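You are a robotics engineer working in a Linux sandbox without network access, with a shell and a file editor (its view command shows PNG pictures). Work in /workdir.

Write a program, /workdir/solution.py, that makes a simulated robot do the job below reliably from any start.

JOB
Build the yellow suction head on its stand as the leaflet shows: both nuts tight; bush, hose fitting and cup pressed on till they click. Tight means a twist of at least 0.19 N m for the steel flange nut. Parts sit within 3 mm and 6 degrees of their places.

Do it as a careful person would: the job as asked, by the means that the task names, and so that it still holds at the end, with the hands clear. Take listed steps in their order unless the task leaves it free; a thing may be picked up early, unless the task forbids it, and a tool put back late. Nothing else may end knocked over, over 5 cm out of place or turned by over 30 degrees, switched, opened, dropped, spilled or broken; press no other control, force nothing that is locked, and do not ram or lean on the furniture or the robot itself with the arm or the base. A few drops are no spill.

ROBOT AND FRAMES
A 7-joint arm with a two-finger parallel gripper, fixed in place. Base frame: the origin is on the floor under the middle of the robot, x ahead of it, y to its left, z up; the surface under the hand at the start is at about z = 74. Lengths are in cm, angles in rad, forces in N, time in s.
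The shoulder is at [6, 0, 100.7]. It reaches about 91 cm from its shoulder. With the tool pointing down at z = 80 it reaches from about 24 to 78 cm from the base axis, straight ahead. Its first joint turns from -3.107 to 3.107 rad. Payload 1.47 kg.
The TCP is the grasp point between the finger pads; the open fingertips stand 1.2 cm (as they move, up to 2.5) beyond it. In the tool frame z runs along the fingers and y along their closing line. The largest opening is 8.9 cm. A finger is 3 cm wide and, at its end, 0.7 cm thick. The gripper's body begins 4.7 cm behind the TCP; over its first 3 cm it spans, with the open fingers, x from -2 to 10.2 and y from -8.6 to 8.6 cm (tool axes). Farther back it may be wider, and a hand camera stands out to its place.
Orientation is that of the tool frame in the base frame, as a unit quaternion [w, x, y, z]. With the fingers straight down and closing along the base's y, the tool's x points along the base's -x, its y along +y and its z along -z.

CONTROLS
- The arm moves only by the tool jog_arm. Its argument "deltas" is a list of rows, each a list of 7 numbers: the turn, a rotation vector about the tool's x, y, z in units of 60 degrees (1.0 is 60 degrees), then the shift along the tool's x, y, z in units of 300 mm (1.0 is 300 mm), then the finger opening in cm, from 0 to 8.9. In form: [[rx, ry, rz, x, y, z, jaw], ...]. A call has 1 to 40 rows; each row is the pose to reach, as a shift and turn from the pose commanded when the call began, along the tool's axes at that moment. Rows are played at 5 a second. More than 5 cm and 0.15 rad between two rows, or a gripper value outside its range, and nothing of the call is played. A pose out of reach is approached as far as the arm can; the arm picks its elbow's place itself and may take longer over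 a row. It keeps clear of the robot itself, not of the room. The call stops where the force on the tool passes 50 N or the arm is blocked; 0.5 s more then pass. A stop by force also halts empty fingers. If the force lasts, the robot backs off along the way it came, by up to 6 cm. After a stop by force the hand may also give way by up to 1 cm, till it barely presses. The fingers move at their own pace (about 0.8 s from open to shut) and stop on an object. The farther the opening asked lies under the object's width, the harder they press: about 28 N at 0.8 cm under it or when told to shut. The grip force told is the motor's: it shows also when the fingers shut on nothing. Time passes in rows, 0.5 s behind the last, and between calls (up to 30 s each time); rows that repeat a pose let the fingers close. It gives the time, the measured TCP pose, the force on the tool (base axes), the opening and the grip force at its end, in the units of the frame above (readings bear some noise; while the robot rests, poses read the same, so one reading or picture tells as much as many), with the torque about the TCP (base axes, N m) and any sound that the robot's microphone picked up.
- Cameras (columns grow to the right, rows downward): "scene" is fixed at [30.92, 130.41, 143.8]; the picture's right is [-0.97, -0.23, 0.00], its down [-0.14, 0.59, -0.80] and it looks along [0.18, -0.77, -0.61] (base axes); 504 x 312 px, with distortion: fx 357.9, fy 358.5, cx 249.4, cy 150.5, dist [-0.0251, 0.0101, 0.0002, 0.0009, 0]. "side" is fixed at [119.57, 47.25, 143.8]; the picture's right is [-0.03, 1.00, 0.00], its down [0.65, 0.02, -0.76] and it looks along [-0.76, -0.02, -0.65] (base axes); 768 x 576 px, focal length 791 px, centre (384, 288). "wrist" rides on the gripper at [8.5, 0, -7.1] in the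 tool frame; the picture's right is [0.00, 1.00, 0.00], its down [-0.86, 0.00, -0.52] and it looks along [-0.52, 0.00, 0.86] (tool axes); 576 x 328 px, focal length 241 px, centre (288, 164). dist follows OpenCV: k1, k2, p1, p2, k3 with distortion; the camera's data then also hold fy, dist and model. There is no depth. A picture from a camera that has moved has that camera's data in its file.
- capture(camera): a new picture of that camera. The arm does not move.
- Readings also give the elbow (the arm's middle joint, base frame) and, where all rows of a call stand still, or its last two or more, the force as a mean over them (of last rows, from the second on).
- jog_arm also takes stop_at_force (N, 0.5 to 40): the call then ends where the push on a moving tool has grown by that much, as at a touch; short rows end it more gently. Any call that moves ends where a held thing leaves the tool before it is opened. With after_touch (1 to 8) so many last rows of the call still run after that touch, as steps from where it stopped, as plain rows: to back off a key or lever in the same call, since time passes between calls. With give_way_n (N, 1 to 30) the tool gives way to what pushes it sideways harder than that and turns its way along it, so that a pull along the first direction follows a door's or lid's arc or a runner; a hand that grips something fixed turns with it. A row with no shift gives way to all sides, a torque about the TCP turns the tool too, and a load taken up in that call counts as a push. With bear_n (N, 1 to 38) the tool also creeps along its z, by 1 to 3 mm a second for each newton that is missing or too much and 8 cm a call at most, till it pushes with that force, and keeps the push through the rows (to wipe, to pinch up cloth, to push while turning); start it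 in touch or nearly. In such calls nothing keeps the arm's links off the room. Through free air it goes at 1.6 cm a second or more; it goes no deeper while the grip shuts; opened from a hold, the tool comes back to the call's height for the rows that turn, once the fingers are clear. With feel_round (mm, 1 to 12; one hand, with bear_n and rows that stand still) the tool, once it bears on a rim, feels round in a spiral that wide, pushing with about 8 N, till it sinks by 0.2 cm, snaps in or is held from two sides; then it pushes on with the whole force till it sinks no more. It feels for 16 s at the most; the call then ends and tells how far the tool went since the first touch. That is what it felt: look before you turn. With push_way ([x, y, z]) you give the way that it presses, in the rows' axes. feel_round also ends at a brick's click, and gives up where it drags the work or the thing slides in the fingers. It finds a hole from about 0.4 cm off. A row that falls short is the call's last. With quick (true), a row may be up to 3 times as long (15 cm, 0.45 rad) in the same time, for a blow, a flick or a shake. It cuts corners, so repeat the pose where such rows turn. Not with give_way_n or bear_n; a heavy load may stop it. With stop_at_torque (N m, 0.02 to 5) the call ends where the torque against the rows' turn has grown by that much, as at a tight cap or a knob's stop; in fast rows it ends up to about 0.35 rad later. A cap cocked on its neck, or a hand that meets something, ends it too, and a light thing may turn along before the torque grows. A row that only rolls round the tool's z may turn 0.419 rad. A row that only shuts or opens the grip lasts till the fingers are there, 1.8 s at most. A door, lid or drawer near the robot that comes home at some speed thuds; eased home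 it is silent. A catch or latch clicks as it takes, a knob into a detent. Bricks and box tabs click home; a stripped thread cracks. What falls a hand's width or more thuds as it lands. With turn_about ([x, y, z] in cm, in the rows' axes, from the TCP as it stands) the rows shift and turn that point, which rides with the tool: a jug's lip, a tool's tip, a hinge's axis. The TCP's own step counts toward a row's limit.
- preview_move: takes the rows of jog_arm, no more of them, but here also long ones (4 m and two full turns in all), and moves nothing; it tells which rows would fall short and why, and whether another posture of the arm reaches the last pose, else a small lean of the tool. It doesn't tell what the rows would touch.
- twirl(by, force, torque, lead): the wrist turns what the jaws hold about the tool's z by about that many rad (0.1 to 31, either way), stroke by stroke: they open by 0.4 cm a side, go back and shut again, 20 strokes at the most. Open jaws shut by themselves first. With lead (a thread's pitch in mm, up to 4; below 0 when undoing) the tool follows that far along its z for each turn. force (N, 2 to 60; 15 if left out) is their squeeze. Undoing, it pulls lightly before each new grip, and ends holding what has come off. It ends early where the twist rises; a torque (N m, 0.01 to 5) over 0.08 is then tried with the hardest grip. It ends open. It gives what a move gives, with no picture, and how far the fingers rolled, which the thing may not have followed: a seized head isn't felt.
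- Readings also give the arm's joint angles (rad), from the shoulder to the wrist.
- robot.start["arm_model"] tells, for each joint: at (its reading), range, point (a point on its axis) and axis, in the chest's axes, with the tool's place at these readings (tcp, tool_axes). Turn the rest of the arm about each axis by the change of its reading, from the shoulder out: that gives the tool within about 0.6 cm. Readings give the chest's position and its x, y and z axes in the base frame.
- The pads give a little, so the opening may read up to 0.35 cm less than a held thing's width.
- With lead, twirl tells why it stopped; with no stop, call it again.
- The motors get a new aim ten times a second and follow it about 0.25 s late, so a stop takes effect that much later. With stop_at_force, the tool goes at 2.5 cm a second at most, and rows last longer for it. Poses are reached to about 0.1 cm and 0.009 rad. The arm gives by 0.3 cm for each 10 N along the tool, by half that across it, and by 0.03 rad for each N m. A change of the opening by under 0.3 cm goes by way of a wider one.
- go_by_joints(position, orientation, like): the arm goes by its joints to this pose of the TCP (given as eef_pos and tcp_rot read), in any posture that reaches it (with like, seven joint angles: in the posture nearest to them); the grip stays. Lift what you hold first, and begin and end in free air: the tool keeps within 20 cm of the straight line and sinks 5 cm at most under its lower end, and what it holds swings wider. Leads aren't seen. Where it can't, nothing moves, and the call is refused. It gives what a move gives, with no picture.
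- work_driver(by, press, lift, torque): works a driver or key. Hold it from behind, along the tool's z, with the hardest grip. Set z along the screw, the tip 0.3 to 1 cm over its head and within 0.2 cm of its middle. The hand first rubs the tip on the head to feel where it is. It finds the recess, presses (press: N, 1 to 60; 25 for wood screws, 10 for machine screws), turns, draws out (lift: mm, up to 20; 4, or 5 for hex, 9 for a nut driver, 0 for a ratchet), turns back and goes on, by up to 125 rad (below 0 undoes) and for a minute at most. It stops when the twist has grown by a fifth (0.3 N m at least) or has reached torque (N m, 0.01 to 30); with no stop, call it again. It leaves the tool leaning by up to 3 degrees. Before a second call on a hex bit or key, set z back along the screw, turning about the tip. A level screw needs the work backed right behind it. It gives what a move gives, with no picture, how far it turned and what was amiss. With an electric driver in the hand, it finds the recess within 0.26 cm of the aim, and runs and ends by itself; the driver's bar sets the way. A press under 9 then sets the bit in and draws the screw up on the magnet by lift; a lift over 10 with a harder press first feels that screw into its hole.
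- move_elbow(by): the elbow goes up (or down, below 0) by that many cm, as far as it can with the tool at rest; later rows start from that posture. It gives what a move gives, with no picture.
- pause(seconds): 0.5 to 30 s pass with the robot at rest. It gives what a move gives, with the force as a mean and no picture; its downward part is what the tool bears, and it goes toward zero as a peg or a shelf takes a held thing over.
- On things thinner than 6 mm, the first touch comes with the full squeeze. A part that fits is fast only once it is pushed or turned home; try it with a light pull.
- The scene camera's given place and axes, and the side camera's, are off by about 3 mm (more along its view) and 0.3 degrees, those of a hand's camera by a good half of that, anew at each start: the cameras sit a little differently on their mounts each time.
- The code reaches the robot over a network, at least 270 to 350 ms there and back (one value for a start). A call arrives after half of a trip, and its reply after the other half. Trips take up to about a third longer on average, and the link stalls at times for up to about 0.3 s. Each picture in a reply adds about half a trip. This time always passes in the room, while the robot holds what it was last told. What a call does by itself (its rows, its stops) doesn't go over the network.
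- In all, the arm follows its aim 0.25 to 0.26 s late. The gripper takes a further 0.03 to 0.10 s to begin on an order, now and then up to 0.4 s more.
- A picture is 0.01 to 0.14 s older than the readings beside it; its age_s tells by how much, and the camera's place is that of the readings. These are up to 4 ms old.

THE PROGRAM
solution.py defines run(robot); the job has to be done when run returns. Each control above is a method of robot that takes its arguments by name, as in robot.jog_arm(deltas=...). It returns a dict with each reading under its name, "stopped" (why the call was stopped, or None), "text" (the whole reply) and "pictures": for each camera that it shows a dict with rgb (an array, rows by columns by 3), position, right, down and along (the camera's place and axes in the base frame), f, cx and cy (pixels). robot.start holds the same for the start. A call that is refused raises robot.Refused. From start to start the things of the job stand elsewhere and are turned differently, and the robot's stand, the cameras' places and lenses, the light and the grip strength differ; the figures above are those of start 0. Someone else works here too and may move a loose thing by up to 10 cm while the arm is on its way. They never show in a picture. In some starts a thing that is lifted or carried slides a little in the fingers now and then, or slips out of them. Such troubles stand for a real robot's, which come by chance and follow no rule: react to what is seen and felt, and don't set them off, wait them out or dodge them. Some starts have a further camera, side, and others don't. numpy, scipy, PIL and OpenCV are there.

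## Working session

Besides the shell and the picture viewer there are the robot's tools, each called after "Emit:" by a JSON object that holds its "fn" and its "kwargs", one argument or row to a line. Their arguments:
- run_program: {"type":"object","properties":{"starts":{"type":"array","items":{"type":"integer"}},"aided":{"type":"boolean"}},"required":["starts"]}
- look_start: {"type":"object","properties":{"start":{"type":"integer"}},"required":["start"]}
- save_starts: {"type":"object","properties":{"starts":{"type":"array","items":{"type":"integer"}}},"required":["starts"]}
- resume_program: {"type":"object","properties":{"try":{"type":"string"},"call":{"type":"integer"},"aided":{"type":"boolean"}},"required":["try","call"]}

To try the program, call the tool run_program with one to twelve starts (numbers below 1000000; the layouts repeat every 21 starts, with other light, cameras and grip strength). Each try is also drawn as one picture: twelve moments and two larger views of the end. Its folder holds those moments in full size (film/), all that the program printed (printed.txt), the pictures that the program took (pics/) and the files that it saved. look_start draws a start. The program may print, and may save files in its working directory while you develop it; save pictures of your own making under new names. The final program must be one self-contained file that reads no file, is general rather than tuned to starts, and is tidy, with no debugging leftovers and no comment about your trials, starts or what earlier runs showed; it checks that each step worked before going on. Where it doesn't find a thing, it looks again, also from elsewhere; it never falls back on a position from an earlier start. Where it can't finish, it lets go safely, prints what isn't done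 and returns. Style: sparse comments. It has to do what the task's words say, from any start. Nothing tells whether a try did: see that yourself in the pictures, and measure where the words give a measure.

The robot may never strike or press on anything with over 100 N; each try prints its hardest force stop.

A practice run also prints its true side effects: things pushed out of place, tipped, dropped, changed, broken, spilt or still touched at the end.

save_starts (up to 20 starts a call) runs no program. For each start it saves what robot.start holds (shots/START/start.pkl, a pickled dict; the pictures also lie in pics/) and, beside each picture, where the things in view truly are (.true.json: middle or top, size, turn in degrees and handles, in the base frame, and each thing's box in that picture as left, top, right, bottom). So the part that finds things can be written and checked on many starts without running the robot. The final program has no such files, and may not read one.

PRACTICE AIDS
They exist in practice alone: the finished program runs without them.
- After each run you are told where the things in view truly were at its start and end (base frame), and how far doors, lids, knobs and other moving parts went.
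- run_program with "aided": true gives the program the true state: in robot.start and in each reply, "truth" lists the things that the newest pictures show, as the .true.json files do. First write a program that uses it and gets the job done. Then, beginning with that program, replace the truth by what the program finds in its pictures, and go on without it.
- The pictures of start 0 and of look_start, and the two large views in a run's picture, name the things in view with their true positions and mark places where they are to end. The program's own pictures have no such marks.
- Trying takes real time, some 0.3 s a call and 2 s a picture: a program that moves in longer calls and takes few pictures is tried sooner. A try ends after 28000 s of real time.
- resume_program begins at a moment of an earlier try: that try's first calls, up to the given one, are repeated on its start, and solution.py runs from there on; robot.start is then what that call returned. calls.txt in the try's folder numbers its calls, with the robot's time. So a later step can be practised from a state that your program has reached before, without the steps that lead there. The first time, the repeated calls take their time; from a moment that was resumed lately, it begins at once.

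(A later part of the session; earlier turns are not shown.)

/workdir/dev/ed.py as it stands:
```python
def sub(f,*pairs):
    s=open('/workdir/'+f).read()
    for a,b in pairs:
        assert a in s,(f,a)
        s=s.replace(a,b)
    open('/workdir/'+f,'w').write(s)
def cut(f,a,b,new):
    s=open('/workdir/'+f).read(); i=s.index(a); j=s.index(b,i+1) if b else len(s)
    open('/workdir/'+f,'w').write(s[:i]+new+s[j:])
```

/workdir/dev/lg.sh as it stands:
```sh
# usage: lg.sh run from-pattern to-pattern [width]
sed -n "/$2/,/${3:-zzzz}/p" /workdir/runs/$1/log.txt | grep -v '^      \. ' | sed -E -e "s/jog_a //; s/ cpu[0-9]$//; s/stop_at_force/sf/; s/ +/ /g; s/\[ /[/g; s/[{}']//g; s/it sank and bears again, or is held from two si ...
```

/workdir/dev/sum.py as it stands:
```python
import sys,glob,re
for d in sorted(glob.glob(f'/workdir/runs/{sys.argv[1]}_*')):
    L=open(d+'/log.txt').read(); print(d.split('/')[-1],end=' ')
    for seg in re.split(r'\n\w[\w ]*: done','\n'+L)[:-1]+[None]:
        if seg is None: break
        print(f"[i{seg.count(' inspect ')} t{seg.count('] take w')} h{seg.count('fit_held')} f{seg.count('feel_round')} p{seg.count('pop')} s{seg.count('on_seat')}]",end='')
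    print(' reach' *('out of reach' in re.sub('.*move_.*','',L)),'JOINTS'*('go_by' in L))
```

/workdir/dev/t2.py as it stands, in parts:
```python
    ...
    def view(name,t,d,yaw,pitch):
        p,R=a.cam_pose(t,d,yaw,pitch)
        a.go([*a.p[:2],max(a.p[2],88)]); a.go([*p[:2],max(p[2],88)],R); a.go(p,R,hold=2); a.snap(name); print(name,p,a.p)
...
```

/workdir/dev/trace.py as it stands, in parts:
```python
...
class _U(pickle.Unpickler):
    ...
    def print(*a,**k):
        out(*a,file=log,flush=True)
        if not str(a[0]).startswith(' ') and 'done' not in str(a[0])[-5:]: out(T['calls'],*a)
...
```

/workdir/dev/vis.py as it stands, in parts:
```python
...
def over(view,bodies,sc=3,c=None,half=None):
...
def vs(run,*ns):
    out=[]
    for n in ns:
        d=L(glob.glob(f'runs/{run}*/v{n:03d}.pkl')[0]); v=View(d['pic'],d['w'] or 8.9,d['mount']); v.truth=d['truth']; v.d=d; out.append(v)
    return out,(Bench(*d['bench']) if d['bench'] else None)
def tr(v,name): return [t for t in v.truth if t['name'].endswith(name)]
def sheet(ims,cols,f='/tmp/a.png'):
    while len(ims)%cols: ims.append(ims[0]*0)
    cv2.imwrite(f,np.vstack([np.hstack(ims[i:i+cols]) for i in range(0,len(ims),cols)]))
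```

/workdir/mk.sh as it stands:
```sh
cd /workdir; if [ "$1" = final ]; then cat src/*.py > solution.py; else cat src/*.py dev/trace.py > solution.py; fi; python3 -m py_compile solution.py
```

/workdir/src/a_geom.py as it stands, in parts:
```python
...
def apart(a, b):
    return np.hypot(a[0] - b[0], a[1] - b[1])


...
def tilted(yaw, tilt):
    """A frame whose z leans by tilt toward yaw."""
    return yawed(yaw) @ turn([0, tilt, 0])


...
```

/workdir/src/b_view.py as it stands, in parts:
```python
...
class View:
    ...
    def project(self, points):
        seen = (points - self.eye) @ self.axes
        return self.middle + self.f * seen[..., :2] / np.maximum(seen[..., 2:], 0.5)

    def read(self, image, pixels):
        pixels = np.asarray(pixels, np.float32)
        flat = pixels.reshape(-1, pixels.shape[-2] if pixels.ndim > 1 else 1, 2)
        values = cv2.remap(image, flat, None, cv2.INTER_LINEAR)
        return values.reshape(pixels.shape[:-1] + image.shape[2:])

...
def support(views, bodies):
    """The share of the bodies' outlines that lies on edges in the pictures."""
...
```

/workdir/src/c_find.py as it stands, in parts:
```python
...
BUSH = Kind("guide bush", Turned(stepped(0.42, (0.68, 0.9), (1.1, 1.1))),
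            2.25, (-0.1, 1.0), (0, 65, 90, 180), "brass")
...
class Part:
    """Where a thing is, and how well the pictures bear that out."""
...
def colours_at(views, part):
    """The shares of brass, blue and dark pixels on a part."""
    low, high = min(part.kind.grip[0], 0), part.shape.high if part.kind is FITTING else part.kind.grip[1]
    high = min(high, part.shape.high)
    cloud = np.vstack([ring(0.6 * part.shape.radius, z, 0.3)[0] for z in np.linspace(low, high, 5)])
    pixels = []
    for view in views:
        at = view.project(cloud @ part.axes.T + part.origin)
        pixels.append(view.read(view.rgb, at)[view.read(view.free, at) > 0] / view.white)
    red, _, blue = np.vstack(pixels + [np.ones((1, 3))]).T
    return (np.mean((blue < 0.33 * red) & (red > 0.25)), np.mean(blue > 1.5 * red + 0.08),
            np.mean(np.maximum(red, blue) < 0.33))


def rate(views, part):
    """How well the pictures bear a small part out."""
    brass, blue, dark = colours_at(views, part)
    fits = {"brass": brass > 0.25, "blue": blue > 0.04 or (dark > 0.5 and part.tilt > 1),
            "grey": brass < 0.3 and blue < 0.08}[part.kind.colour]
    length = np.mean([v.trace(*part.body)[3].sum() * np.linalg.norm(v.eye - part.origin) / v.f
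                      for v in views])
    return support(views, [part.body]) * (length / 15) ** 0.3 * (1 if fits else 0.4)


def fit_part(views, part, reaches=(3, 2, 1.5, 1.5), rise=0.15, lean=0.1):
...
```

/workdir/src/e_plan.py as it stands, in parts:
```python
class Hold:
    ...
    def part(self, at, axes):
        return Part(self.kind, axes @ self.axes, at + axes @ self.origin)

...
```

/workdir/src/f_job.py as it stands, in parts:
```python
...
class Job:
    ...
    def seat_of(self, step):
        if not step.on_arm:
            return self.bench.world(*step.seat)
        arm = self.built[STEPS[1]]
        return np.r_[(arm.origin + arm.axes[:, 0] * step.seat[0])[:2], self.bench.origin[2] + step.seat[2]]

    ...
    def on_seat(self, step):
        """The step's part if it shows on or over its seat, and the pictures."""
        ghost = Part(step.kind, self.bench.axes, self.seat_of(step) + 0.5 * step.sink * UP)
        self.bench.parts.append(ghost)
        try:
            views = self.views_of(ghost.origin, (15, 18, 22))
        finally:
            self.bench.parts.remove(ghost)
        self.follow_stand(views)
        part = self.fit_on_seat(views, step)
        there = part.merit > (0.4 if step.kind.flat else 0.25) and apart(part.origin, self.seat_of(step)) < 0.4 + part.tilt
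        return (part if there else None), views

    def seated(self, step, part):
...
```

View /tmp/a.png

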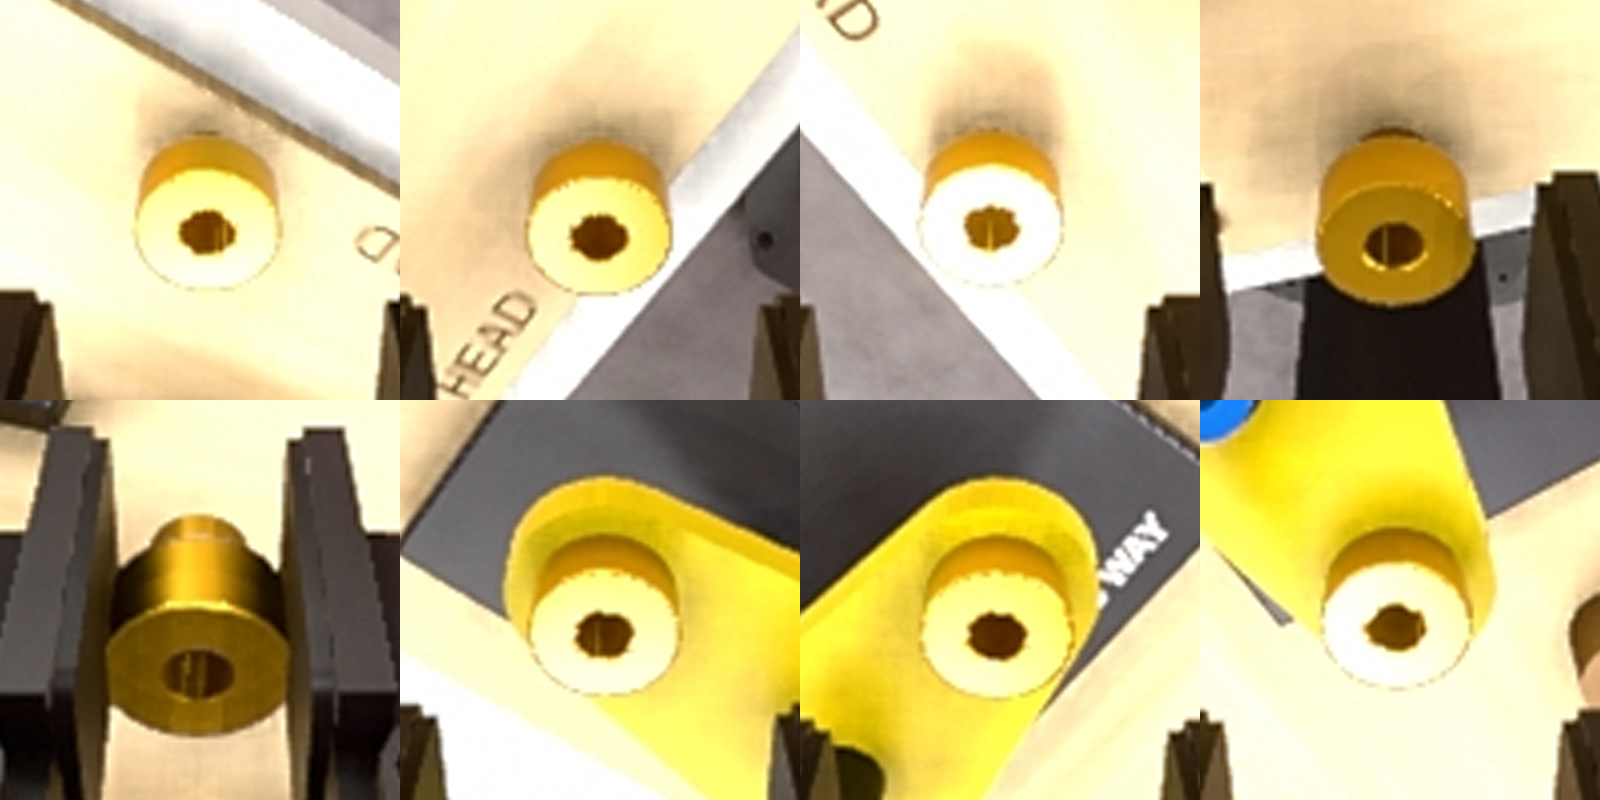

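```bash
cd /workdir && cat > /tmp/t1.py <<'E'
exec(open('dev/vis.py').read())
ims=[]
for ns in ((67,68,69),(77,78,79)):
    V_,b=vs('019_start0',*ns)
    t=tr(V_[0],'bush')[0]; c=np.array(t['centre'])
    p=Part(BUSH,np.eye(3),c+[-.06,.03,-.03])
    print('truth',support(V_,[p.body]),rate(V_,p),colours_at(V_,p))
    for lean in (0.005,0.05,0.1):
        q=fit_part(V_,p,lean=lean); print(lean,q.origin-c,np.degrees(q.tilt),q.merit)
    q0=fit_part(V_,p,lean=0.005)
    for v in V_: ims.append(over(v,[p.body],8,c,28))
    ims.append(over(V_[2],[q.body],8,c,28))
    r=fit_part(V_,Part(BUSH,tilted(0,np.pi),c)); print('inv',r.origin-c,np.degrees(r.tilt),r.merit)
sheet(ims,4)
E
python3 /tmp/t1.py
```

```text
truth 0.5740673633047866 0.22930885364975834 (np.float64(0.1989795918367347), np.float64(0.0), np.float64(0.0))
0.005 [-0.133  0.026 -0.108] 0.0449485146505003 0.2467624183486445
0.05 [-0.143  0.012 -0.106] 0.9492664933470999 0.24632840833261535
0.1 [-0.146  0.009 -0.105] 1.1565432327936955 0.24613067282064965
inv [-0.128  0.008 -0.074] 178.86792294790436 0.3855923928023473
truth 0.5982576782614841 0.23921993196920194 (np.float64(0.21428571428571427), np.float64(0.0), np.float64(0.025510204081632654))
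0.005 [-0.076  0.06  -0.104] 0.05242408267255756 0.26805705576847694
0.05 [-0.083  0.061 -0.103] 0.5650561018105893 0.2685947673454478
0.1 [-0.084  0.061 -0.104] 0.5996474918796673 0.2687477661452304
inv [-0.062  0.032 -0.069] 179.1178273257713 0.2888614453945989
```

View /tmp/a.png

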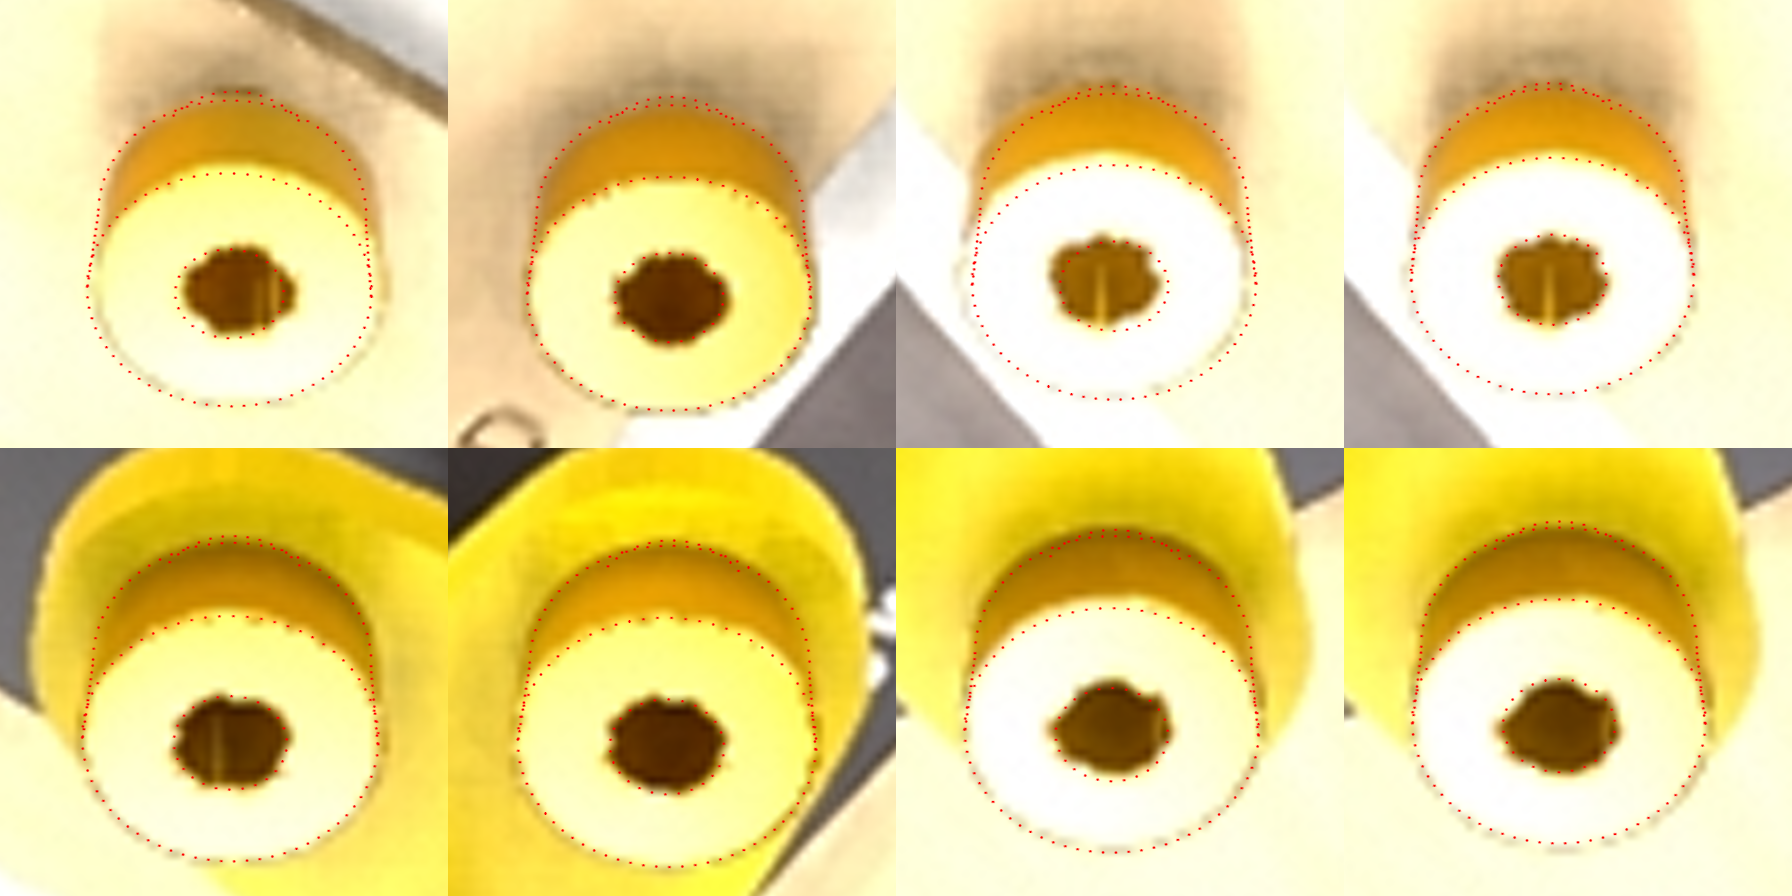

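```bash
cd /workdir && cat > /tmp/e.py <<'E'
exec(open('dev/ed.py').read())
sub('src/c_find.py',
('"""The shares of brass, blue and dark pixels on a part."""','"""The shares of brass, blue, dark and overexposed pixels on a part."""'),
('''        pixels.append(view.read(view.rgb, at)[view.read(view.free, at) > 0] / view.white)
    red, _, blue = np.vstack(pixels + [np.ones((1, 3))]).T
    return (np.mean((blue < 0.33 * red) & (red > 0.25)), np.mean(blue > 1.5 * red + 0.08),
            np.mean(np.maximum(red, blue) < 0.33))
''','''        pixels.append(view.read(view.rgb, at)[view.read(view.free, at) > 0])
    pixels = np.vstack(pixels + [views[0].white])
    red, _, blue = (pixels / views[0].white).T
    return (np.mean((blue < 0.33 * red) & (red > 0.25)), np.mean(blue > 1.5 * red + 0.08),
            np.mean(np.maximum(red, blue) < 0.33), np.mean(pixels[:, :2].min(1) > 240))
'''),
('''    brass, blue, dark = colours_at(views, part)
    fits = {"brass": brass > 0.25, "blue"''','''    brass, blue, dark, glare = colours_at(views, part)
    fits = {"brass": brass > 0.25 - 0.22 * glare, "blue"'''))
E
python3 /tmp/e.py; grep -n "white" src/*.py | head; python3 /tmp/t1.py; sh dev/lg.sh 019_start0 "take_stock" "touch_base" 900 | head -2
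```

```text
src/b_view.py:8:    def __init__(self, picture, opening, mount, white=None):
src/b_view.py:25:        self.white = np.maximum(palest, 60) if white is None else white
src/c_find.py:299:    pixels = np.vstack(pixels + [views[0].white])
src/c_find.py:300:    red, _, blue = (pixels / views[0].white).T
src/f_job.py:29:        self.bench = self.hold = self.white = None
src/f_job.py:36:        return View(reply["pictures"]["wrist"], self.hand.width, self.mount, self.white)
src/f_job.py:100:                    self.mount, self.white = mount, np.median([view.white for view in views], axis=0)
truth 0.5740673633047866 0.5732721341243958 (np.float64(0.20408163265306123), np.float64(0.0), np.float64(0.0), np.float64(0.7448979591836735))
0.005 [-0.133  0.026 -0.108] 0.0449485146505003 0.6169060458716112
0.05 [-0.143  0.012 -0.106] 0.9492664933470999 0.6158210208315383
0.1 [-0.146  0.009 -0.105] 1.1565432327936955 0.6153266820516241
inv [-0.128  0.008 -0.074] 178.86792294790436 0.3855923928023473
truth 0.5982576782614841 0.5980498299230048 (np.float64(0.21428571428571427), np.float64(0.0), np.float64(0.025510204081632654), np.float64(0.7397959183673469))
0.005 [-0.076  0.06  -0.104] 0.05242408267255756 0.6701426394211923
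0.05 [-0.083  0.061 -0.103] 0.5650561018105893 0.6714869183636194
0.1 [-0.084  0.061 -0.104] 0.5996474918796673 0.671869415363076
inv [-0.062  0.032 -0.069] 179.1178273257713 0.2888614453945989
 [26 55s] take_stock <disc [23.32 -7.19 0.76] t0 m0.74 e[-0.06 0.02 -0.07] tt0> < arm [-12. -7.22 1.79] t0 m0.71 e[-0.12 -0. -0.03] tt0> <bush [12.9 -11.02 0.97] t1 m0.73 e[-0.13 -0.02 -0.06] tt0> <ting [16.51 10.89 0.7 ] t0 m0.69 e[-0.08 0.03 0.07] tt0> < nut [1.96 -8.47 0.63] t6 m0.53 e[-0.06 -0.08 -0.1 ] tt0> <stem [23.79 5.49 2.16] t0 m0.48 e[-0.15 0.06 0.03] tt0> < nut [23.94 12.82 -0.18] t177 m0.38> < cup [11.29 -4.2 2.15] t78 m0.20> mount[0.18 -0.05 0.08] cpu64
 [28] sf: 2 at[10.55 -0.09 3.67] F[0.7 0.8 0.7] w0.0 row 19: touch 
```

```bash
cd /workdir && cat > /tmp/e.py <<'E'
exec(open('dev/ed.py').read())
sub('src/c_find.py',
('''    pixels = []
    for view in views:
        at = view.project(cloud @ part.axes.T + part.origin)
        pixels.append(view.read(view.rgb, at)[view.read(view.free, at) > 0])
    pixels = np.vstack(pixels + [views[0].white])
    red, _, blue = (pixels / views[0].white).T
''','''    samples = [[1, 1, 1, 0]]
    for view in views:
        at = view.project(cloud @ part.axes.T + part.origin)
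        pixels = view.read(view.rgb, at)[view.read(view.free, at) > 0]
        samples.append(np.c_[pixels / view.white, pixels[:, :2].min(1) > 240])
    red, _, blue, glare = np.vstack(samples).T
'''),
("np.mean(pixels[:, :2].min(1) > 240))","np.mean(glare))"))
E
python3 /tmp/e.py; python3 /tmp/t1.py | head -2; sed -n '/flange nut: done/,/flange nut: done/p' runs/019_start0/log.txt | grep -E "rec|inspect|transfer" | cut -c1-200 | head -12; echo;  sh dev/lg.sh 019_start29 "fitting: done" "bush: done" 200 | head -12; sh dev/lg.sh 019_start14 "touch_base" "disc: done" 200 | head -12;  sh dev/lg.sh 019_start5 "nut: done" "zz" 200 | grep -A12 "inspect.*ting" | head -12
```

```text
truth 0.5740673633047866 0.5732721341243958 (np.float64(0.1989795918367347), np.float64(0.0), np.float64(0.0), np.float64(0.7397959183673469))
0.005 [-0.133  0.026 -0.108] 0.0449485146505003 0.6169060458716112
     rec [(' cup', 0.49, 1), (' nut', 0.33, 2), ('stem', 0.18, 4)]
  [156 581s] inspect < nut [23.94 12.82 -0.18] t177 m0.38> -> [< cup [23.98 12.81  0.3 ] t0 m0.48 e[-0.05  0.   -0.03] tt0> [v40 v41 v42]] cpu2
     rec [(' nut', 0.45, 90), (' cup', 0.16, 178), ('stem', 0.12, 85)]
  [162 596s] inspect < nut [9.32 9.1  0.37] t89 m0.37 e[-0.13  0.04  0.04] tt90> -> [< nut [9.32 9.09 0.37] t90 m0.48 e[-0.15  0.03  0.04] tt90> [v43 v44 v45]] cpu2
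  [162 596s] transfer  cpu0
  [162 596s] transfer <plan rho90 o[-1.15  0.    1.87] take lean0 tw4 4.0 put lean38 tw92 4.0 end[18.   -9.    1.05] t52> cpu1
     rec [(' nut', 0.46, 49), (' cup', 0.18, 178), ('bush', 0.13, 57)]
  [189 652s] inspect < nut [18.   -9.    1.05] t52 m1.00 e[-0.09  0.11  0.02] tt49> -> [< nut [18.08 -9.09  1.05] t52 m0.47 e[-0.1  -0.02  0.02] tt49> [v48 v49 v50]] cpu2
  [189 652s] transfer <plan rho45 o[0.78 0.   2.2 ] take lean7 tw-89 4.0 put lean45 tw-77 4.0 end[-0.    2.5   8.05] t0> cpu2

hose fitting: done
 [238 881s] inspect [<bush [1. -7.58 1. ] t0 m0.63 e[-0.01 0.03 -0.05] tt0> v61]
 [238 881s] transfer <plan rho0 o[0. 0. 2.73] take lean0 tw-1 3.9 put lean0 tw84 3.9 end[11.51 -0.11 6.9 ] t0>
 [243 900s] take w2.22 o[-0.03 -0. 2.72] q[1. 0.31 0.12 2.12 -0.05 0.72 0.06]
 [244]  at[4.77 -5.05 13.92] F[1.2 -1. -0.2] w0.9 heard: thud | row 9: the held thing left the tool 
the guide bush has left the fingers
 [251 919s] on_seat v65 <bush [11.14 -0.05 6.91] t11 m0.13> NONE
looking for the guide bush
 [272 965s] take_stock <disc [0.07 -0.1 5.8 ] t0 m0.00 e[0.02 -0.02 -0.06] tt0> < arm [-0. -0.01 6.74] t0 m0.64 e[0.03 0.04 -0.11] tt0> < nut [0.02 -2.54 7.5 ] t1 m0.00 e[-0.04 -0.01 -0.05] tt0> < nut
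 [278 1012s] inspect [<bush [0.86 -7.61 1. ] t0 m0.62 e[-0.03 0.02 -0.05] tt0> v78]
 [278 1012s] transfer <plan rho0 o[0. 0. 2.73] take lean0 tw-8 3.9 put lean0 tw83 3.9 end[11.5 -0.11 6.9 ] t0>
 [287 1035s] take w2.29 o[-0.07 0. 2.85] q[0.85 0.32 0.28 2.12 -0.13 0.71 0.24]
 [30 102s] touch_base [0. 0. -0.06]
 [37] move_  at[23.47 -7.52 8.33] F[0.4 -0.7 -1. ] w3.99 out of reach, approached as far as the arm can: row 1 [0.719, 0.476, -0.356, 1.85, 0.232, 0.843, 2.192]
 [37 118s] inspect [<disc [23.28 -7.2 0.78] t0 m0.77 e[-0.03 0.11 -0.12] tt0> v15]
 [37 118s] transfer <plan rho0 o[0. 0. 1.38] take lean0 tw17 8.0 put lean0 tw-18 8.0 end[0. 0. 5.8] t0>
the flange disc isnt where it was
 [46 147s] on_seat v19 <disc [-0.01 0.05 5.21] t2 m0.39> NONE arm 
looking for the flange disc
 [67 192s] take_stock <disc [21.55 -4.77 0.78] t0 m0.77 e[-0.04 0.05 -0.12] tt0> < arm [-11.98 -7.19 1.88] t0 m0.70 e[-0.03 0.07 -0.01] tt0> <ting [5.08 9.51 0.65] t0 m0.71 e[0.01 0.1 -0.05] tt0> <bus
 [73 238s] inspect [<disc [21.52 -4.79 0.78] t0 m0.75 e[-0.07 0.06 -0.12] tt0> v32]
 [73 238s] transfer <plan rho0 o[0. 0. 1.38] take lean0 tw17 8.0 put lean0 tw-18 8.0 end[0. 0. 5.8] t0>
 [81 260s] take w6.81 o[-0.07 0. 1.41] q[0.2 0.58 0.29 1.76 -0.21 0.82 -0.16]
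 [83 264s] fit_held v34 <disc [0.06 -0.27 10.04] t2 m0.41 e[-0.16 -0.07 -0.26] tt1> d[-0.19 0. 0.16] a1.5 m0 0.25
 [200 810s] inspect [<ting [3.5 8.7 0.65] t0 m0.63 e[0.12 0. -0.02] tt0> v53]
 [200 810s] transfer <plan rho0 o[0. 0. 2.43] take lean0 tw5 3.2 put lean0 tw5 3.2 end[6.9 0. 7.35] t0>
 [209 831s] take w1.57 o[-0. 0. 2.47] q[0.67 0.73 0.13 1.47 -0.1 0.95 -0.03]
 [211 833s] fit_held v55 <ting [6.88 0.15 9.86] t1 m0.50 e[0.07 0.07 -0.01] tt0> d[0.06 -0. 0. ] a0.7 m0 0.45
 [216] sf: 3 at[6.87 0.02 9.94] F[-0.9 0.4 0.4] w1.57 row 13: touch 
 [224 860s] on_seat v58 <ting [6.92 0.01 7.47] t0 m0.69 e[0.09 0.04 -0.1 ] tt0> off[0.02 -0. 0.12]
 [228] sf: 4 at[6.94 -0.02 11.27] F[0.6 0. 0.9] w0.02 heard: snap | row 12: touch 
 [235 891s] on_seat v61 <ting [6.86 0.01 7.32] t0 m0.69 e[0.05 -0.02 -0.05] tt0> off[-0.02 -0.01 -0.03]
hose fitting: done
 [241 906s] inspect [<bush [8.52 -9.17 1. ] t0 m0.68 e[0.14 0.02 -0.07] tt0> v64]
 [241 906s] transfer <plan rho0 o[0. 0. 2.73] take lean0 tw-13 3.9 put lean0 tw-81 3.9 end[11.58 0.01 6.9 ] t0>
 [250 927s] take w2.27 o[0. 0. 2.69] q[0.62 0.2 0.03 2.27 0. 0.67 0.23]
```

```bash
cd /workdir && cat > /tmp/e.py <<'E'
exec(open('dev/ed.py').read())
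sub('src/f_job.py',
('''        there = part.merit > (0.4 if step.kind.flat else 0.25) and apart(part.origin, self.seat_of(step)) < 0.4 + part.tilt
        return (part if there else None), views
''','''        seat = self.seat_of(step)
        there = (part.merit > (0.4 if step.kind.flat else 0.25) and part.origin[2] > seat[2] - 0.35
                 and apart(part.origin, seat) < 0.4 + part.tilt)
        return (part if there else None), views
'''))
E
python3 /tmp/e.py && sh mk.sh && python3 -c "import solution"
```

```text
(no output)
```

Emit:
{"fn": "run_program", "kwargs": {
  "starts": [0,1,3,9,16,19],
  "aided": true
}}

```text
start 0: the program ran to its end; ended at 1153 s after 364 calls; force stops 0; side effects: none; picture: runs/020_start0/film.png
truly, at the start (base frame, cm): flange disc middle [57.6, 22.3, 75.2], turned -35.0 degrees; suction arm middle [36.0, 50.6, 76.1], turned 45.0 degrees; cup stem middle [67.0, 30.9, 76.9], turned 95.0 degrees; steel flange nut middle [41.6, 36.6, 75.5], turned 57.0 degrees; steel flange nut middle [59.3, 43.7, 75.1], turned 134.0 degrees; guide bush middle [47.6, 27.0, 75.8], turned 26.0 degrees; hose fitting middle [65.6, 39.9, 75.4], turned -94.0 degrees; suction cup middle [72.2, 36.0, 75.1], turned -57.0 degrees; flange stand middle [49.4, 40.7, 78.7], turned -45.0 degrees; suction head board middle [48.8, 38.2, 75.5], turned -45.0 degrees; suction head leaflet middle [19.1, 66.7, 85.1], turned -45.0 degrees; riser block middle [64.5, 14.6, 75.4], turned -43.0 degrees
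truly, at the end (base frame, cm): flange disc middle [46.1, 43.8, 80.2], turned -45.0 degrees; suction arm middle [49.5, 40.5, 81.1], turned -46.0 degrees; cup stem middle [54.3, 35.7, 82.7], turned 122.0 degrees; steel flange nut middle [44.4, 42.1, 82.3], turned 45.0 degrees; steel flange nut middle [48.0, 45.6, 82.3], turned -109.0 degrees; guide bush middle [54.3, 35.6, 81.7], turned -58.0 degrees; hose fitting middle [51.0, 39.0, 82.1], turned -11.0 degrees; suction cup middle [54.3, 35.7, 85.2], turned -51.0 degrees; flange stand middle [49.4, 40.7, 78.7], turned -45.0 degrees; suction head board middle [48.8, 38.2, 75.5], turned -45.0 degrees; grey spacer middle [71.0, 47.5, 74.8], turned -45.0 degrees; riser block middle [64.5, 14.6, 75.4], turned -43.0 degrees; metal card middle [76.2, 46.7, 74.3], turned -45.0 degrees; metal card middle [76.2, 46.7, 74.2], turned -45.0 degrees; metal card middle [76.2, 46.7, 74.1], turned -46.0 degrees; metal card middle [76.2, 46.6, 74.0], turned -45.0 degrees

start 1: the program ran to its end; ended at 1074 s after 329 calls; force stops 0; side effects: none; picture: runs/020_start1/film.png
truly, at the start (base frame, cm): flange disc middle [57.6, 22.3, 75.2], turned -35.0 degrees; suction arm middle [36.0, 50.6, 76.1], turned 45.0 degrees; cup stem middle [65.1, 31.4, 76.9], turned -96.0 degrees; steel flange nut middle [47.3, 31.2, 75.5], turned -4.0 degrees; steel flange nut middle [60.0, 44.1, 74.7], turned 116.0 degrees; guide bush middle [73.6, 34.5, 75.0], turned -81.0 degrees; hose fitting middle [62.1, 35.2, 76.2], turned -9.0 degrees; suction cup middle [54.1, 53.7, 75.1], turned -2.0 degrees; riser block middle [64.5, 14.6, 75.4], turned -43.0 degrees; suction head board middle [48.8, 38.2, 75.5], turned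 -45.0 degrees; flange stand middle [49.4, 40.7, 78.7], turned -45.0 degrees
truly, at the end (base frame, cm): flange disc middle [46.3, 44.0, 80.2], turned -45.0 degrees; suction arm middle [49.6, 40.5, 81.1], turned -46.0 degrees; cup stem middle [54.3, 35.6, 82.7], turned -92.0 degrees; steel flange nut middle [44.5, 42.1, 82.3], turned -34.0 degrees; steel flange nut middle [48.0, 45.6, 82.3], turned 96.0 degrees; guide bush middle [54.3, 35.6, 81.7], turned 18.0 degrees; hose fitting middle [51.0, 39.0, 82.1], turned -5.0 degrees; suction cup middle [54.3, 35.6, 85.2], turned -16.0 degrees; flange stand middle [49.4, 40.7, 78.7], turned -45.0 degrees; suction head board middle [48.8, 38.2, 75.5], turned -45.0 degrees; grey spacer middle [71.0, 47.5, 74.8], turned -45.0 degrees; riser block middle [64.5, 14.6, 75.4], turned -43.0 degrees; metal card middle [76.2, 46.7, 74.3], turned -45.0 degrees; grey spacer middle [75.1, 51.7, 74.8], turned -45.0 degrees

start 3: the program ran to its end; ended at 1282 s after 380 calls; force stops 0; side effects: none; picture: runs/020_start3/film.png
truly, at the start (base frame, cm): flange disc middle [50.5, 36.4, 75.2], turned -35.0 degrees; suction arm middle [28.9, 64.7, 76.1], turned 45.0 degrees; cup stem middle [65.0, 49.9, 76.1], turned -99.0 degrees; steel flange nut middle [30.5, 53.9, 75.5], turned -45.0 degrees; steel flange nut middle [59.1, 46.8, 75.5], turned -44.0 degrees; guide bush middle [40.9, 40.3, 75.8], turned -45.0 degrees; hose fitting middle [57.2, 50.7, 76.2], turned 47.0 degrees; suction cup middle [39.0, 45.4, 75.9], turned -45.0 degrees; flange stand middle [42.3, 54.8, 78.7], turned -45.0 degrees; suction head board middle [41.7, 52.3, 75.5], turned -45.0 degrees; suction head leaflet middle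 [12.6, 81.7, 85.1], turned -45.0 degrees
truly, at the end (base frame, cm): flange disc middle [39.0, 58.0, 80.2], turned -45.0 degrees; suction arm middle [42.4, 54.7, 81.1], turned -46.0 degrees; cup stem middle [60.0, 51.3, 74.8], turned -37.0 degrees; steel flange nut middle [37.3, 56.2, 82.3], turned -48.0 degrees; steel flange nut middle [40.9, 59.8, 82.3], turned -78.0 degrees; guide bush middle [47.2, 49.8, 81.7], turned 41.0 degrees; hose fitting middle [43.9, 53.2, 82.1], turned 123.0 degrees; suction cup middle [39.0, 45.4, 75.9], turned -45.0 degrees; flange stand middle [42.3, 54.8, 78.7], turned -45.0 degrees; suction head board middle [41.7, 52.4, 75.5], turned -45.0 degrees; grey spacer middle [63.9, 61.6, 74.8], turned -45.0 degrees; riser block middle [57.4, 28.7, 75.4], turned -43.0 degrees; metal card middle [69.1, 60.8, 74.3], turned -45.0 degrees; metal card middle [69.1, 60.9, 74.2], turned -45.0 degrees; metal card middle [69.1, 60.7, 74.0], turned -45.0 degrees; grey spacer middle [68.1, 65.8, 74.8], turned -45.0 degrees
267 the cup stem has left the fingers
274 looking for the cup stem
300 no way to take the cup stem
313 no way to take the cup stem
326 no way to take the cup stem
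339 no way to take the cup stem
352 no way to take the cup stem
365 no way to take the cup stem
378 no way to take the cup stem
378 gave up on the cup stem; not done: cup stem, suction cup

start 9: the program ran to its end; ended at 1145 s after 351 calls; force stops 0; side effects: none; picture: runs/020_start9/film.png
truly, at the start (base frame, cm): flange disc middle [48.1, 20.7, 75.2], turned 133.0 degrees; suction arm middle [32.4, 47.0, 76.1], turned 45.0 degrees; cup stem middle [60.0, 41.3, 76.1], turned -47.0 degrees; steel flange nut middle [34.9, 30.0, 75.1], turned 142.0 degrees; steel flange nut middle [57.7, 31.4, 75.5], turned 115.0 degrees; guide bush middle [64.9, 33.0, 75.0], turned -147.0 degrees; hose fitting middle [47.4, 47.7, 75.4], turned -79.0 degrees; suction cup middle [54.7, 27.2, 75.9], turned 45.0 degrees; flange stand middle [45.9, 37.1, 78.7], turned -45.0 degrees; suction head board middle [45.2, 34.7, 75.5], turned -45.0 degrees; riser block middle [60.9, 11.1, 75.4], turned -43.0 degrees; grey spacer middle [67.4, 43.9, 74.8], turned -45.0 degrees
truly, at the end (base frame, cm): flange disc middle [42.7, 40.4, 80.2], turned 135.0 degrees; suction arm middle [46.1, 37.0, 81.1], turned -45.0 degrees; cup stem middle [51.0, 32.2, 82.7], turned -60.0 degrees; steel flange nut middle [44.5, 42.1, 82.3], turned 63.0 degrees; steel flange nut middle [41.0, 38.5, 82.3], turned -163.0 degrees; guide bush middle [50.9, 32.2, 81.7], turned 135.0 degrees; hose fitting middle [47.6, 35.5, 82.1], turned -88.0 degrees; suction cup middle [51.0, 32.2, 85.2], turned 76.0 degrees; flange stand middle [45.9, 37.1, 78.7], turned -45.0 degrees; suction head board middle [45.3, 34.6, 75.5], turned -45.0 degrees; grey spacer middle [67.4, 43.9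, 74.8], turned -45.0 degrees; riser block middle [60.9, 11.1, 75.4], turned -43.0 degrees; metal card middle [72.6, 43.2, 74.3], turned -45.0 degrees; metal card middle [72.7, 43.1, 74.0], turned -45.0 degrees; grey spacer middle [71.6, 48.1, 74.8], turned -45.0 degrees

start 16: the program ran to its end; ended at 1144 s after 333 calls; force stops 0; side effects: none; picture: runs/020_start16/film.png
truly, at the start (base frame, cm): flange disc middle [50.5, 29.4, 75.2], turned -35.0 degrees; suction arm middle [28.9, 57.6, 76.1], turned 45.0 degrees; cup stem middle [63.6, 44.4, 76.1], turned -123.0 degrees; steel flange nut middle [27.6, 45.5, 75.5], turned -132.0 degrees; steel flange nut middle [57.2, 44.8, 75.1], turned 153.0 degrees; guide bush middle [51.4, 52.3, 75.0], turned 78.0 degrees; hose fitting middle [62.7, 37.7, 76.2], turned -115.0 degrees; suction cup middle [38.7, 36.9, 75.9], turned -69.0 degrees; flange stand middle [42.3, 47.7, 78.7], turned -45.0 degrees; suction head board middle [41.7, 45.3, 75.5], turned -45.0 degrees
truly, at the end (base frame, cm): flange disc middle [39.2, 50.9, 80.2], turned -44.0 degrees; suction arm middle [42.6, 47.6, 81.1], turned -45.0 degrees; cup stem middle [47.4, 42.8, 82.7], turned -121.0 degrees; steel flange nut middle [37.4, 49.1, 82.3], turned -150.0 degrees; steel flange nut middle [41.0, 52.7, 82.3], turned -106.0 degrees; guide bush middle [47.3, 42.8, 81.7], turned 76.0 degrees; hose fitting middle [44.0, 46.1, 82.1], turned -105.0 degrees; suction cup middle [47.4, 42.8, 85.2], turned -107.0 degrees; flange stand middle [42.4, 47.7, 78.7], turned -45.0 degrees; suction head board middle [41.7, 45.3, 75.5], turned -45.0 degrees; grey spacer middle [63.9, 54.6, 74.8], turned -45.0 degrees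; riser block middle [57.4, 21.7, 75.4], turned -43.0 degrees; metal card middle [69.1, 53.8, 74.3], turned -45.0 degrees; grey spacer middle [68.1, 58.7, 74.8], turned -45.0 degrees

start 19: the program ran to its end; ended at 1213 s after 377 calls; force stops 0; side effects: none; picture: runs/020_start19/film.png
truly, at the start (base frame, cm): flange disc middle [50.5, 22.3, 75.2], turned -35.0 degrees; suction arm middle [28.9, 50.6, 76.1], turned 45.0 degrees; cup stem middle [59.8, 34.1, 76.9], turned 132.0 degrees; steel flange nut middle [27.1, 37.7, 75.1], turned 174.0 degrees; steel flange nut middle [34.8, 35.5, 75.5], turned -45.0 degrees; guide bush middle [43.3, 27.0, 75.8], turned -45.0 degrees; hose fitting middle [49.7, 43.9, 76.2], turned -37.0 degrees; suction cup middle [57.7, 42.1, 75.1], turned 5.0 degrees; riser block middle [57.4, 14.6, 75.4], turned -43.0 degrees; suction head board middle [41.7, 38.2, 75.5], turned -45.0 degrees; flange stand middle [42.3, 40.7, 78.7], turned -45.0 degrees
truly, at the end (base frame, cm): flange disc middle [39.1, 43.8, 80.2], turned -44.0 degrees; suction arm middle [42.4, 40.5, 81.1], turned -45.0 degrees; cup stem middle [47.2, 35.6, 82.7], turned 136.0 degrees; steel flange nut middle [40.9, 45.6, 82.3], turned 103.0 degrees; steel flange nut middle [37.4, 42.0, 82.3], turned -53.0 degrees; guide bush middle [47.2, 35.6, 81.7], turned 64.0 degrees; hose fitting middle [43.9, 39.0, 82.1], turned -35.0 degrees; suction cup middle [47.2, 35.6, 85.2], turned 18.0 degrees; flange stand middle [42.3, 40.6, 78.7], turned -45.0 degrees; suction head board middle [41.7, 38.2, 75.5], turned -45.0 degrees; grey spacer middle [63.9, 47.5, 74.8], turned -45.0 degrees; riser block middle [57.4, 14.6, 75.4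], turned -43.0 degrees; metal card middle [69.1, 46.7, 74.3], turned -45.0 degrees; metal card middle [69.1, 46.7, 74.2], turned -45.0 degrees; metal card middle [69.1, 46.6, 74.0], turned -45.0 degrees; grey spacer middle [68.1, 51.7, 74.8], turned -45.0 degrees
```

```bash
cd /workdir; sh dev/lg.sh 020_start3 "bush: done" zzz 260 | head -14; python3 dev/sum.py 020; cat dev/pl2.py | head -60
```

```text
guide bush: done
 [261 905s] inspect [<stem [23.98 12.54 1.32] t0 m0.52 e[-0.06 0.04 -0.05] tt0> v69]
 [261 905s] transfer <plan rho15 o[-0.48 0. 2.71] take lean15 tw-6 3.3 put lean15 tw-5 3.3 end[11.48 -0.14 7.93] t0>
 [266 923s] take w1.54 o[-0.47 0. 2.7 ] q[0.65 1.11 0.12 0.84 -0.17 0.93 0.19]
 [267]  at[14.23 2.52 14.32] F[-0.2 0.8 -0.5] w0.41 heard: thud | row 11: the held thing left the tool 
the cup stem has left the fingers
 [274 945s] on_seat v73 <stem [11.43 0.17 9.92] t9 m0.06> NONE
looking for the cup stem
 [294 989s] take_stock <disc [-0.08 -0.06 5.78] t0 m0.00 e[0.03 0.07 -0.1 ] tt0> < arm [-0.02 0.05 6.74] t0 m0.44 e[0.01 0.02 -0.14] tt0> < nut [0.01 -2.54 7.51] t1 m0.00 e[0.03 0.05 -0.07] tt0> < nut [-0.04 2.46 7.51] t1 m0.00 e[-0.06 0.01 -0.07] tt0> <ting [
 [300 1034s] inspect [<stem [19.53 10.05 -0.02] t90 m0.35 e[0.04 0.03 -0.1 ] tt90> v86]
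 [300 1034s] transfer 
 [300 1034s] transfer 
 [300 1034s] transfer 
no way to take the cup stem
020_start0 [i1 t1 h1 f0 p0 s1][i1 t1 h1 f0 p0 s1][i1 t1 h1 f1 p0 s2][i3 t2 h2 f1 p0 s2][i1 t1 h1 f0 p0 s1][i1 t1 h1 f0 p0 s1][i1 t1 h1 f1 p0 s1][i1 t1 h1 f0 p0 s1] 
020_start1 [i1 t1 h1 f0 p0 s1][i1 t1 h1 f1 p0 s1][i1 t1 h1 f1 p0 s2][i1 t1 h1 f1 p0 s2][i1 t1 h1 f0 p0 s1][i1 t1 h1 f1 p0 s1][i1 t1 h1 f0 p0 s1][i1 t1 h1 f0 p0 s1] 
020_start16 [i1 t1 h1 f0 p0 s1][i1 t1 h1 f0 p0 s1][i1 t1 h1 f1 p0 s2][i1 t1 h1 f0 p0 s2][i1 t1 h1 f0 p0 s2][i1 t1 h1 f0 p0 s1][i1 t1 h1 f0 p0 s1][i1 t1 h1 f0 p0 s1] 
020_start19 [i1 t1 h1 f0 p0 s1][i1 t1 h1 f0 p0 s1][i1 t1 h1 f1 p0 s2][i1 t1 h1 f1 p0 s2][i1 t1 h1 f0 p0 s2][i2 t2 h2 f1 p0 s1][i1 t1 h1 f0 p0 s1][i1 t1 h1 f0 p0 s1] 
020_start3 [i1 t1 h1 f0 p0 s1][i1 t1 h1 f0 p0 s1][i1 t1 h1 f0 p0 s2][i1 t1 h1 f0 p0 s2][i1 t1 h1 f0 p0 s1][i1 t1 h1 f1 p0 s1] 
020_start9 [i1 t1 h1 f1 p0 s1][i1 t1 h1 f0 p0 s1][i1 t1 h1 f1 p0 s2][i1 t1 h1 f0 p0 s2][i1 t1 h1 f1 p0 s1][i1 t1 h1 f1 p0 s1][i1 t1 h1 f1 p1 s2][i1 t1 h1 f0 p0 s1] 
exec(open('dev/vis.py').read()); exec(open('src/f_job.py').read()); exec(open('dev/trace.py').read())
KN={k.name:k for k in (NUT,FITTING,BUSH,STEM,CUP,DISC,ARM)}
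class Rb:
    Refused=Trouble
def setup(s,upto):
    r=Rb(); r.start=L(f'shots/{s}/start.pkl'); j=Job(r)
    yaw,o,m,ps=L(f'dev/cal{s}.pkl'); b=j.bench=Bench(yaw,o); plates=[b.grounded(Part(k,*p)) for k,p in zip((DISC,ARM),ps)]
    op=[Part(KN[n],a,o_,m_) for n,a,o_,m_ in L(f'dev/op{s}.pkl')]; loose=[]
    for t in LAY[s]:
        if t['name'] in NAMES:
            g=[p for p in op if p.kind.name==NAMES[t['name']] and np.linalg.norm(p.origin-t['centre'])<1.2]
            if g and all(np.linalg.norm(g[0].origin-q.origin)>1 for q in loose): loose.append(b.grounded(at_rest(g[0])))
    b.parts=plates+loose
    for st in STEPS[:upto]:
        p=[q for q in b.parts if q.kind is st.kind and q not in j.built.values()][0]
        b.parts.remove(p); j.built[st]=Part(st.kind,b.axes,j.seat_of(st)); b.parts.append(j.built[st])
    return j,[q for q in b.parts if q.kind is STEPS[upto].kind and q not in j.built.values()][0]
if __name__=='__main__':
  for s in (18,20):
    j,part=setup(s,5); pl=j.planner(part); kind=part.kind
    shut=finger_points(kind.width)
    hands=[(extra,kind.width+gap,np.vstack([finger_points(kind.width+gap),shut[shut[:,2]>1]])) for extra,gap in ((0,1.6),(0.5,0.8))]
    starts=[(part.axes@yawed(spin),part.origin,0) for spin in kind.same]
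    P={t:j.free_places(kind,np.radians(t)) for t in (65,90,105)}
    print(s,{tuple(j.bench.local(p[1]).round()) for p in P[90]})
    for pitch in (-105,-120,-127,-135,-142,-150,-165,165,150,142,135,127,120,105):
        hs=holds_at(kind,0,np.radians(pitch)); out=[]
        tk=pl.options(hs[0],starts) if hs else []
        a=[(h.cost+pl.best(h,tk,hands,99)[0],h) for h in hs]
        a=[x for x in a if x[0]<50]
        for t in P:
            st=pl.options(hs[0],P[t])
            out.append(min([c+pl.best(h,st,hands,99)[0] for c,h in a],default=99))
        print(pitch,len(hs),len(tk),[(round(c,1),h.origin.round(1).tolist()) for c,h in a[:3]],np.round(out,1))
```

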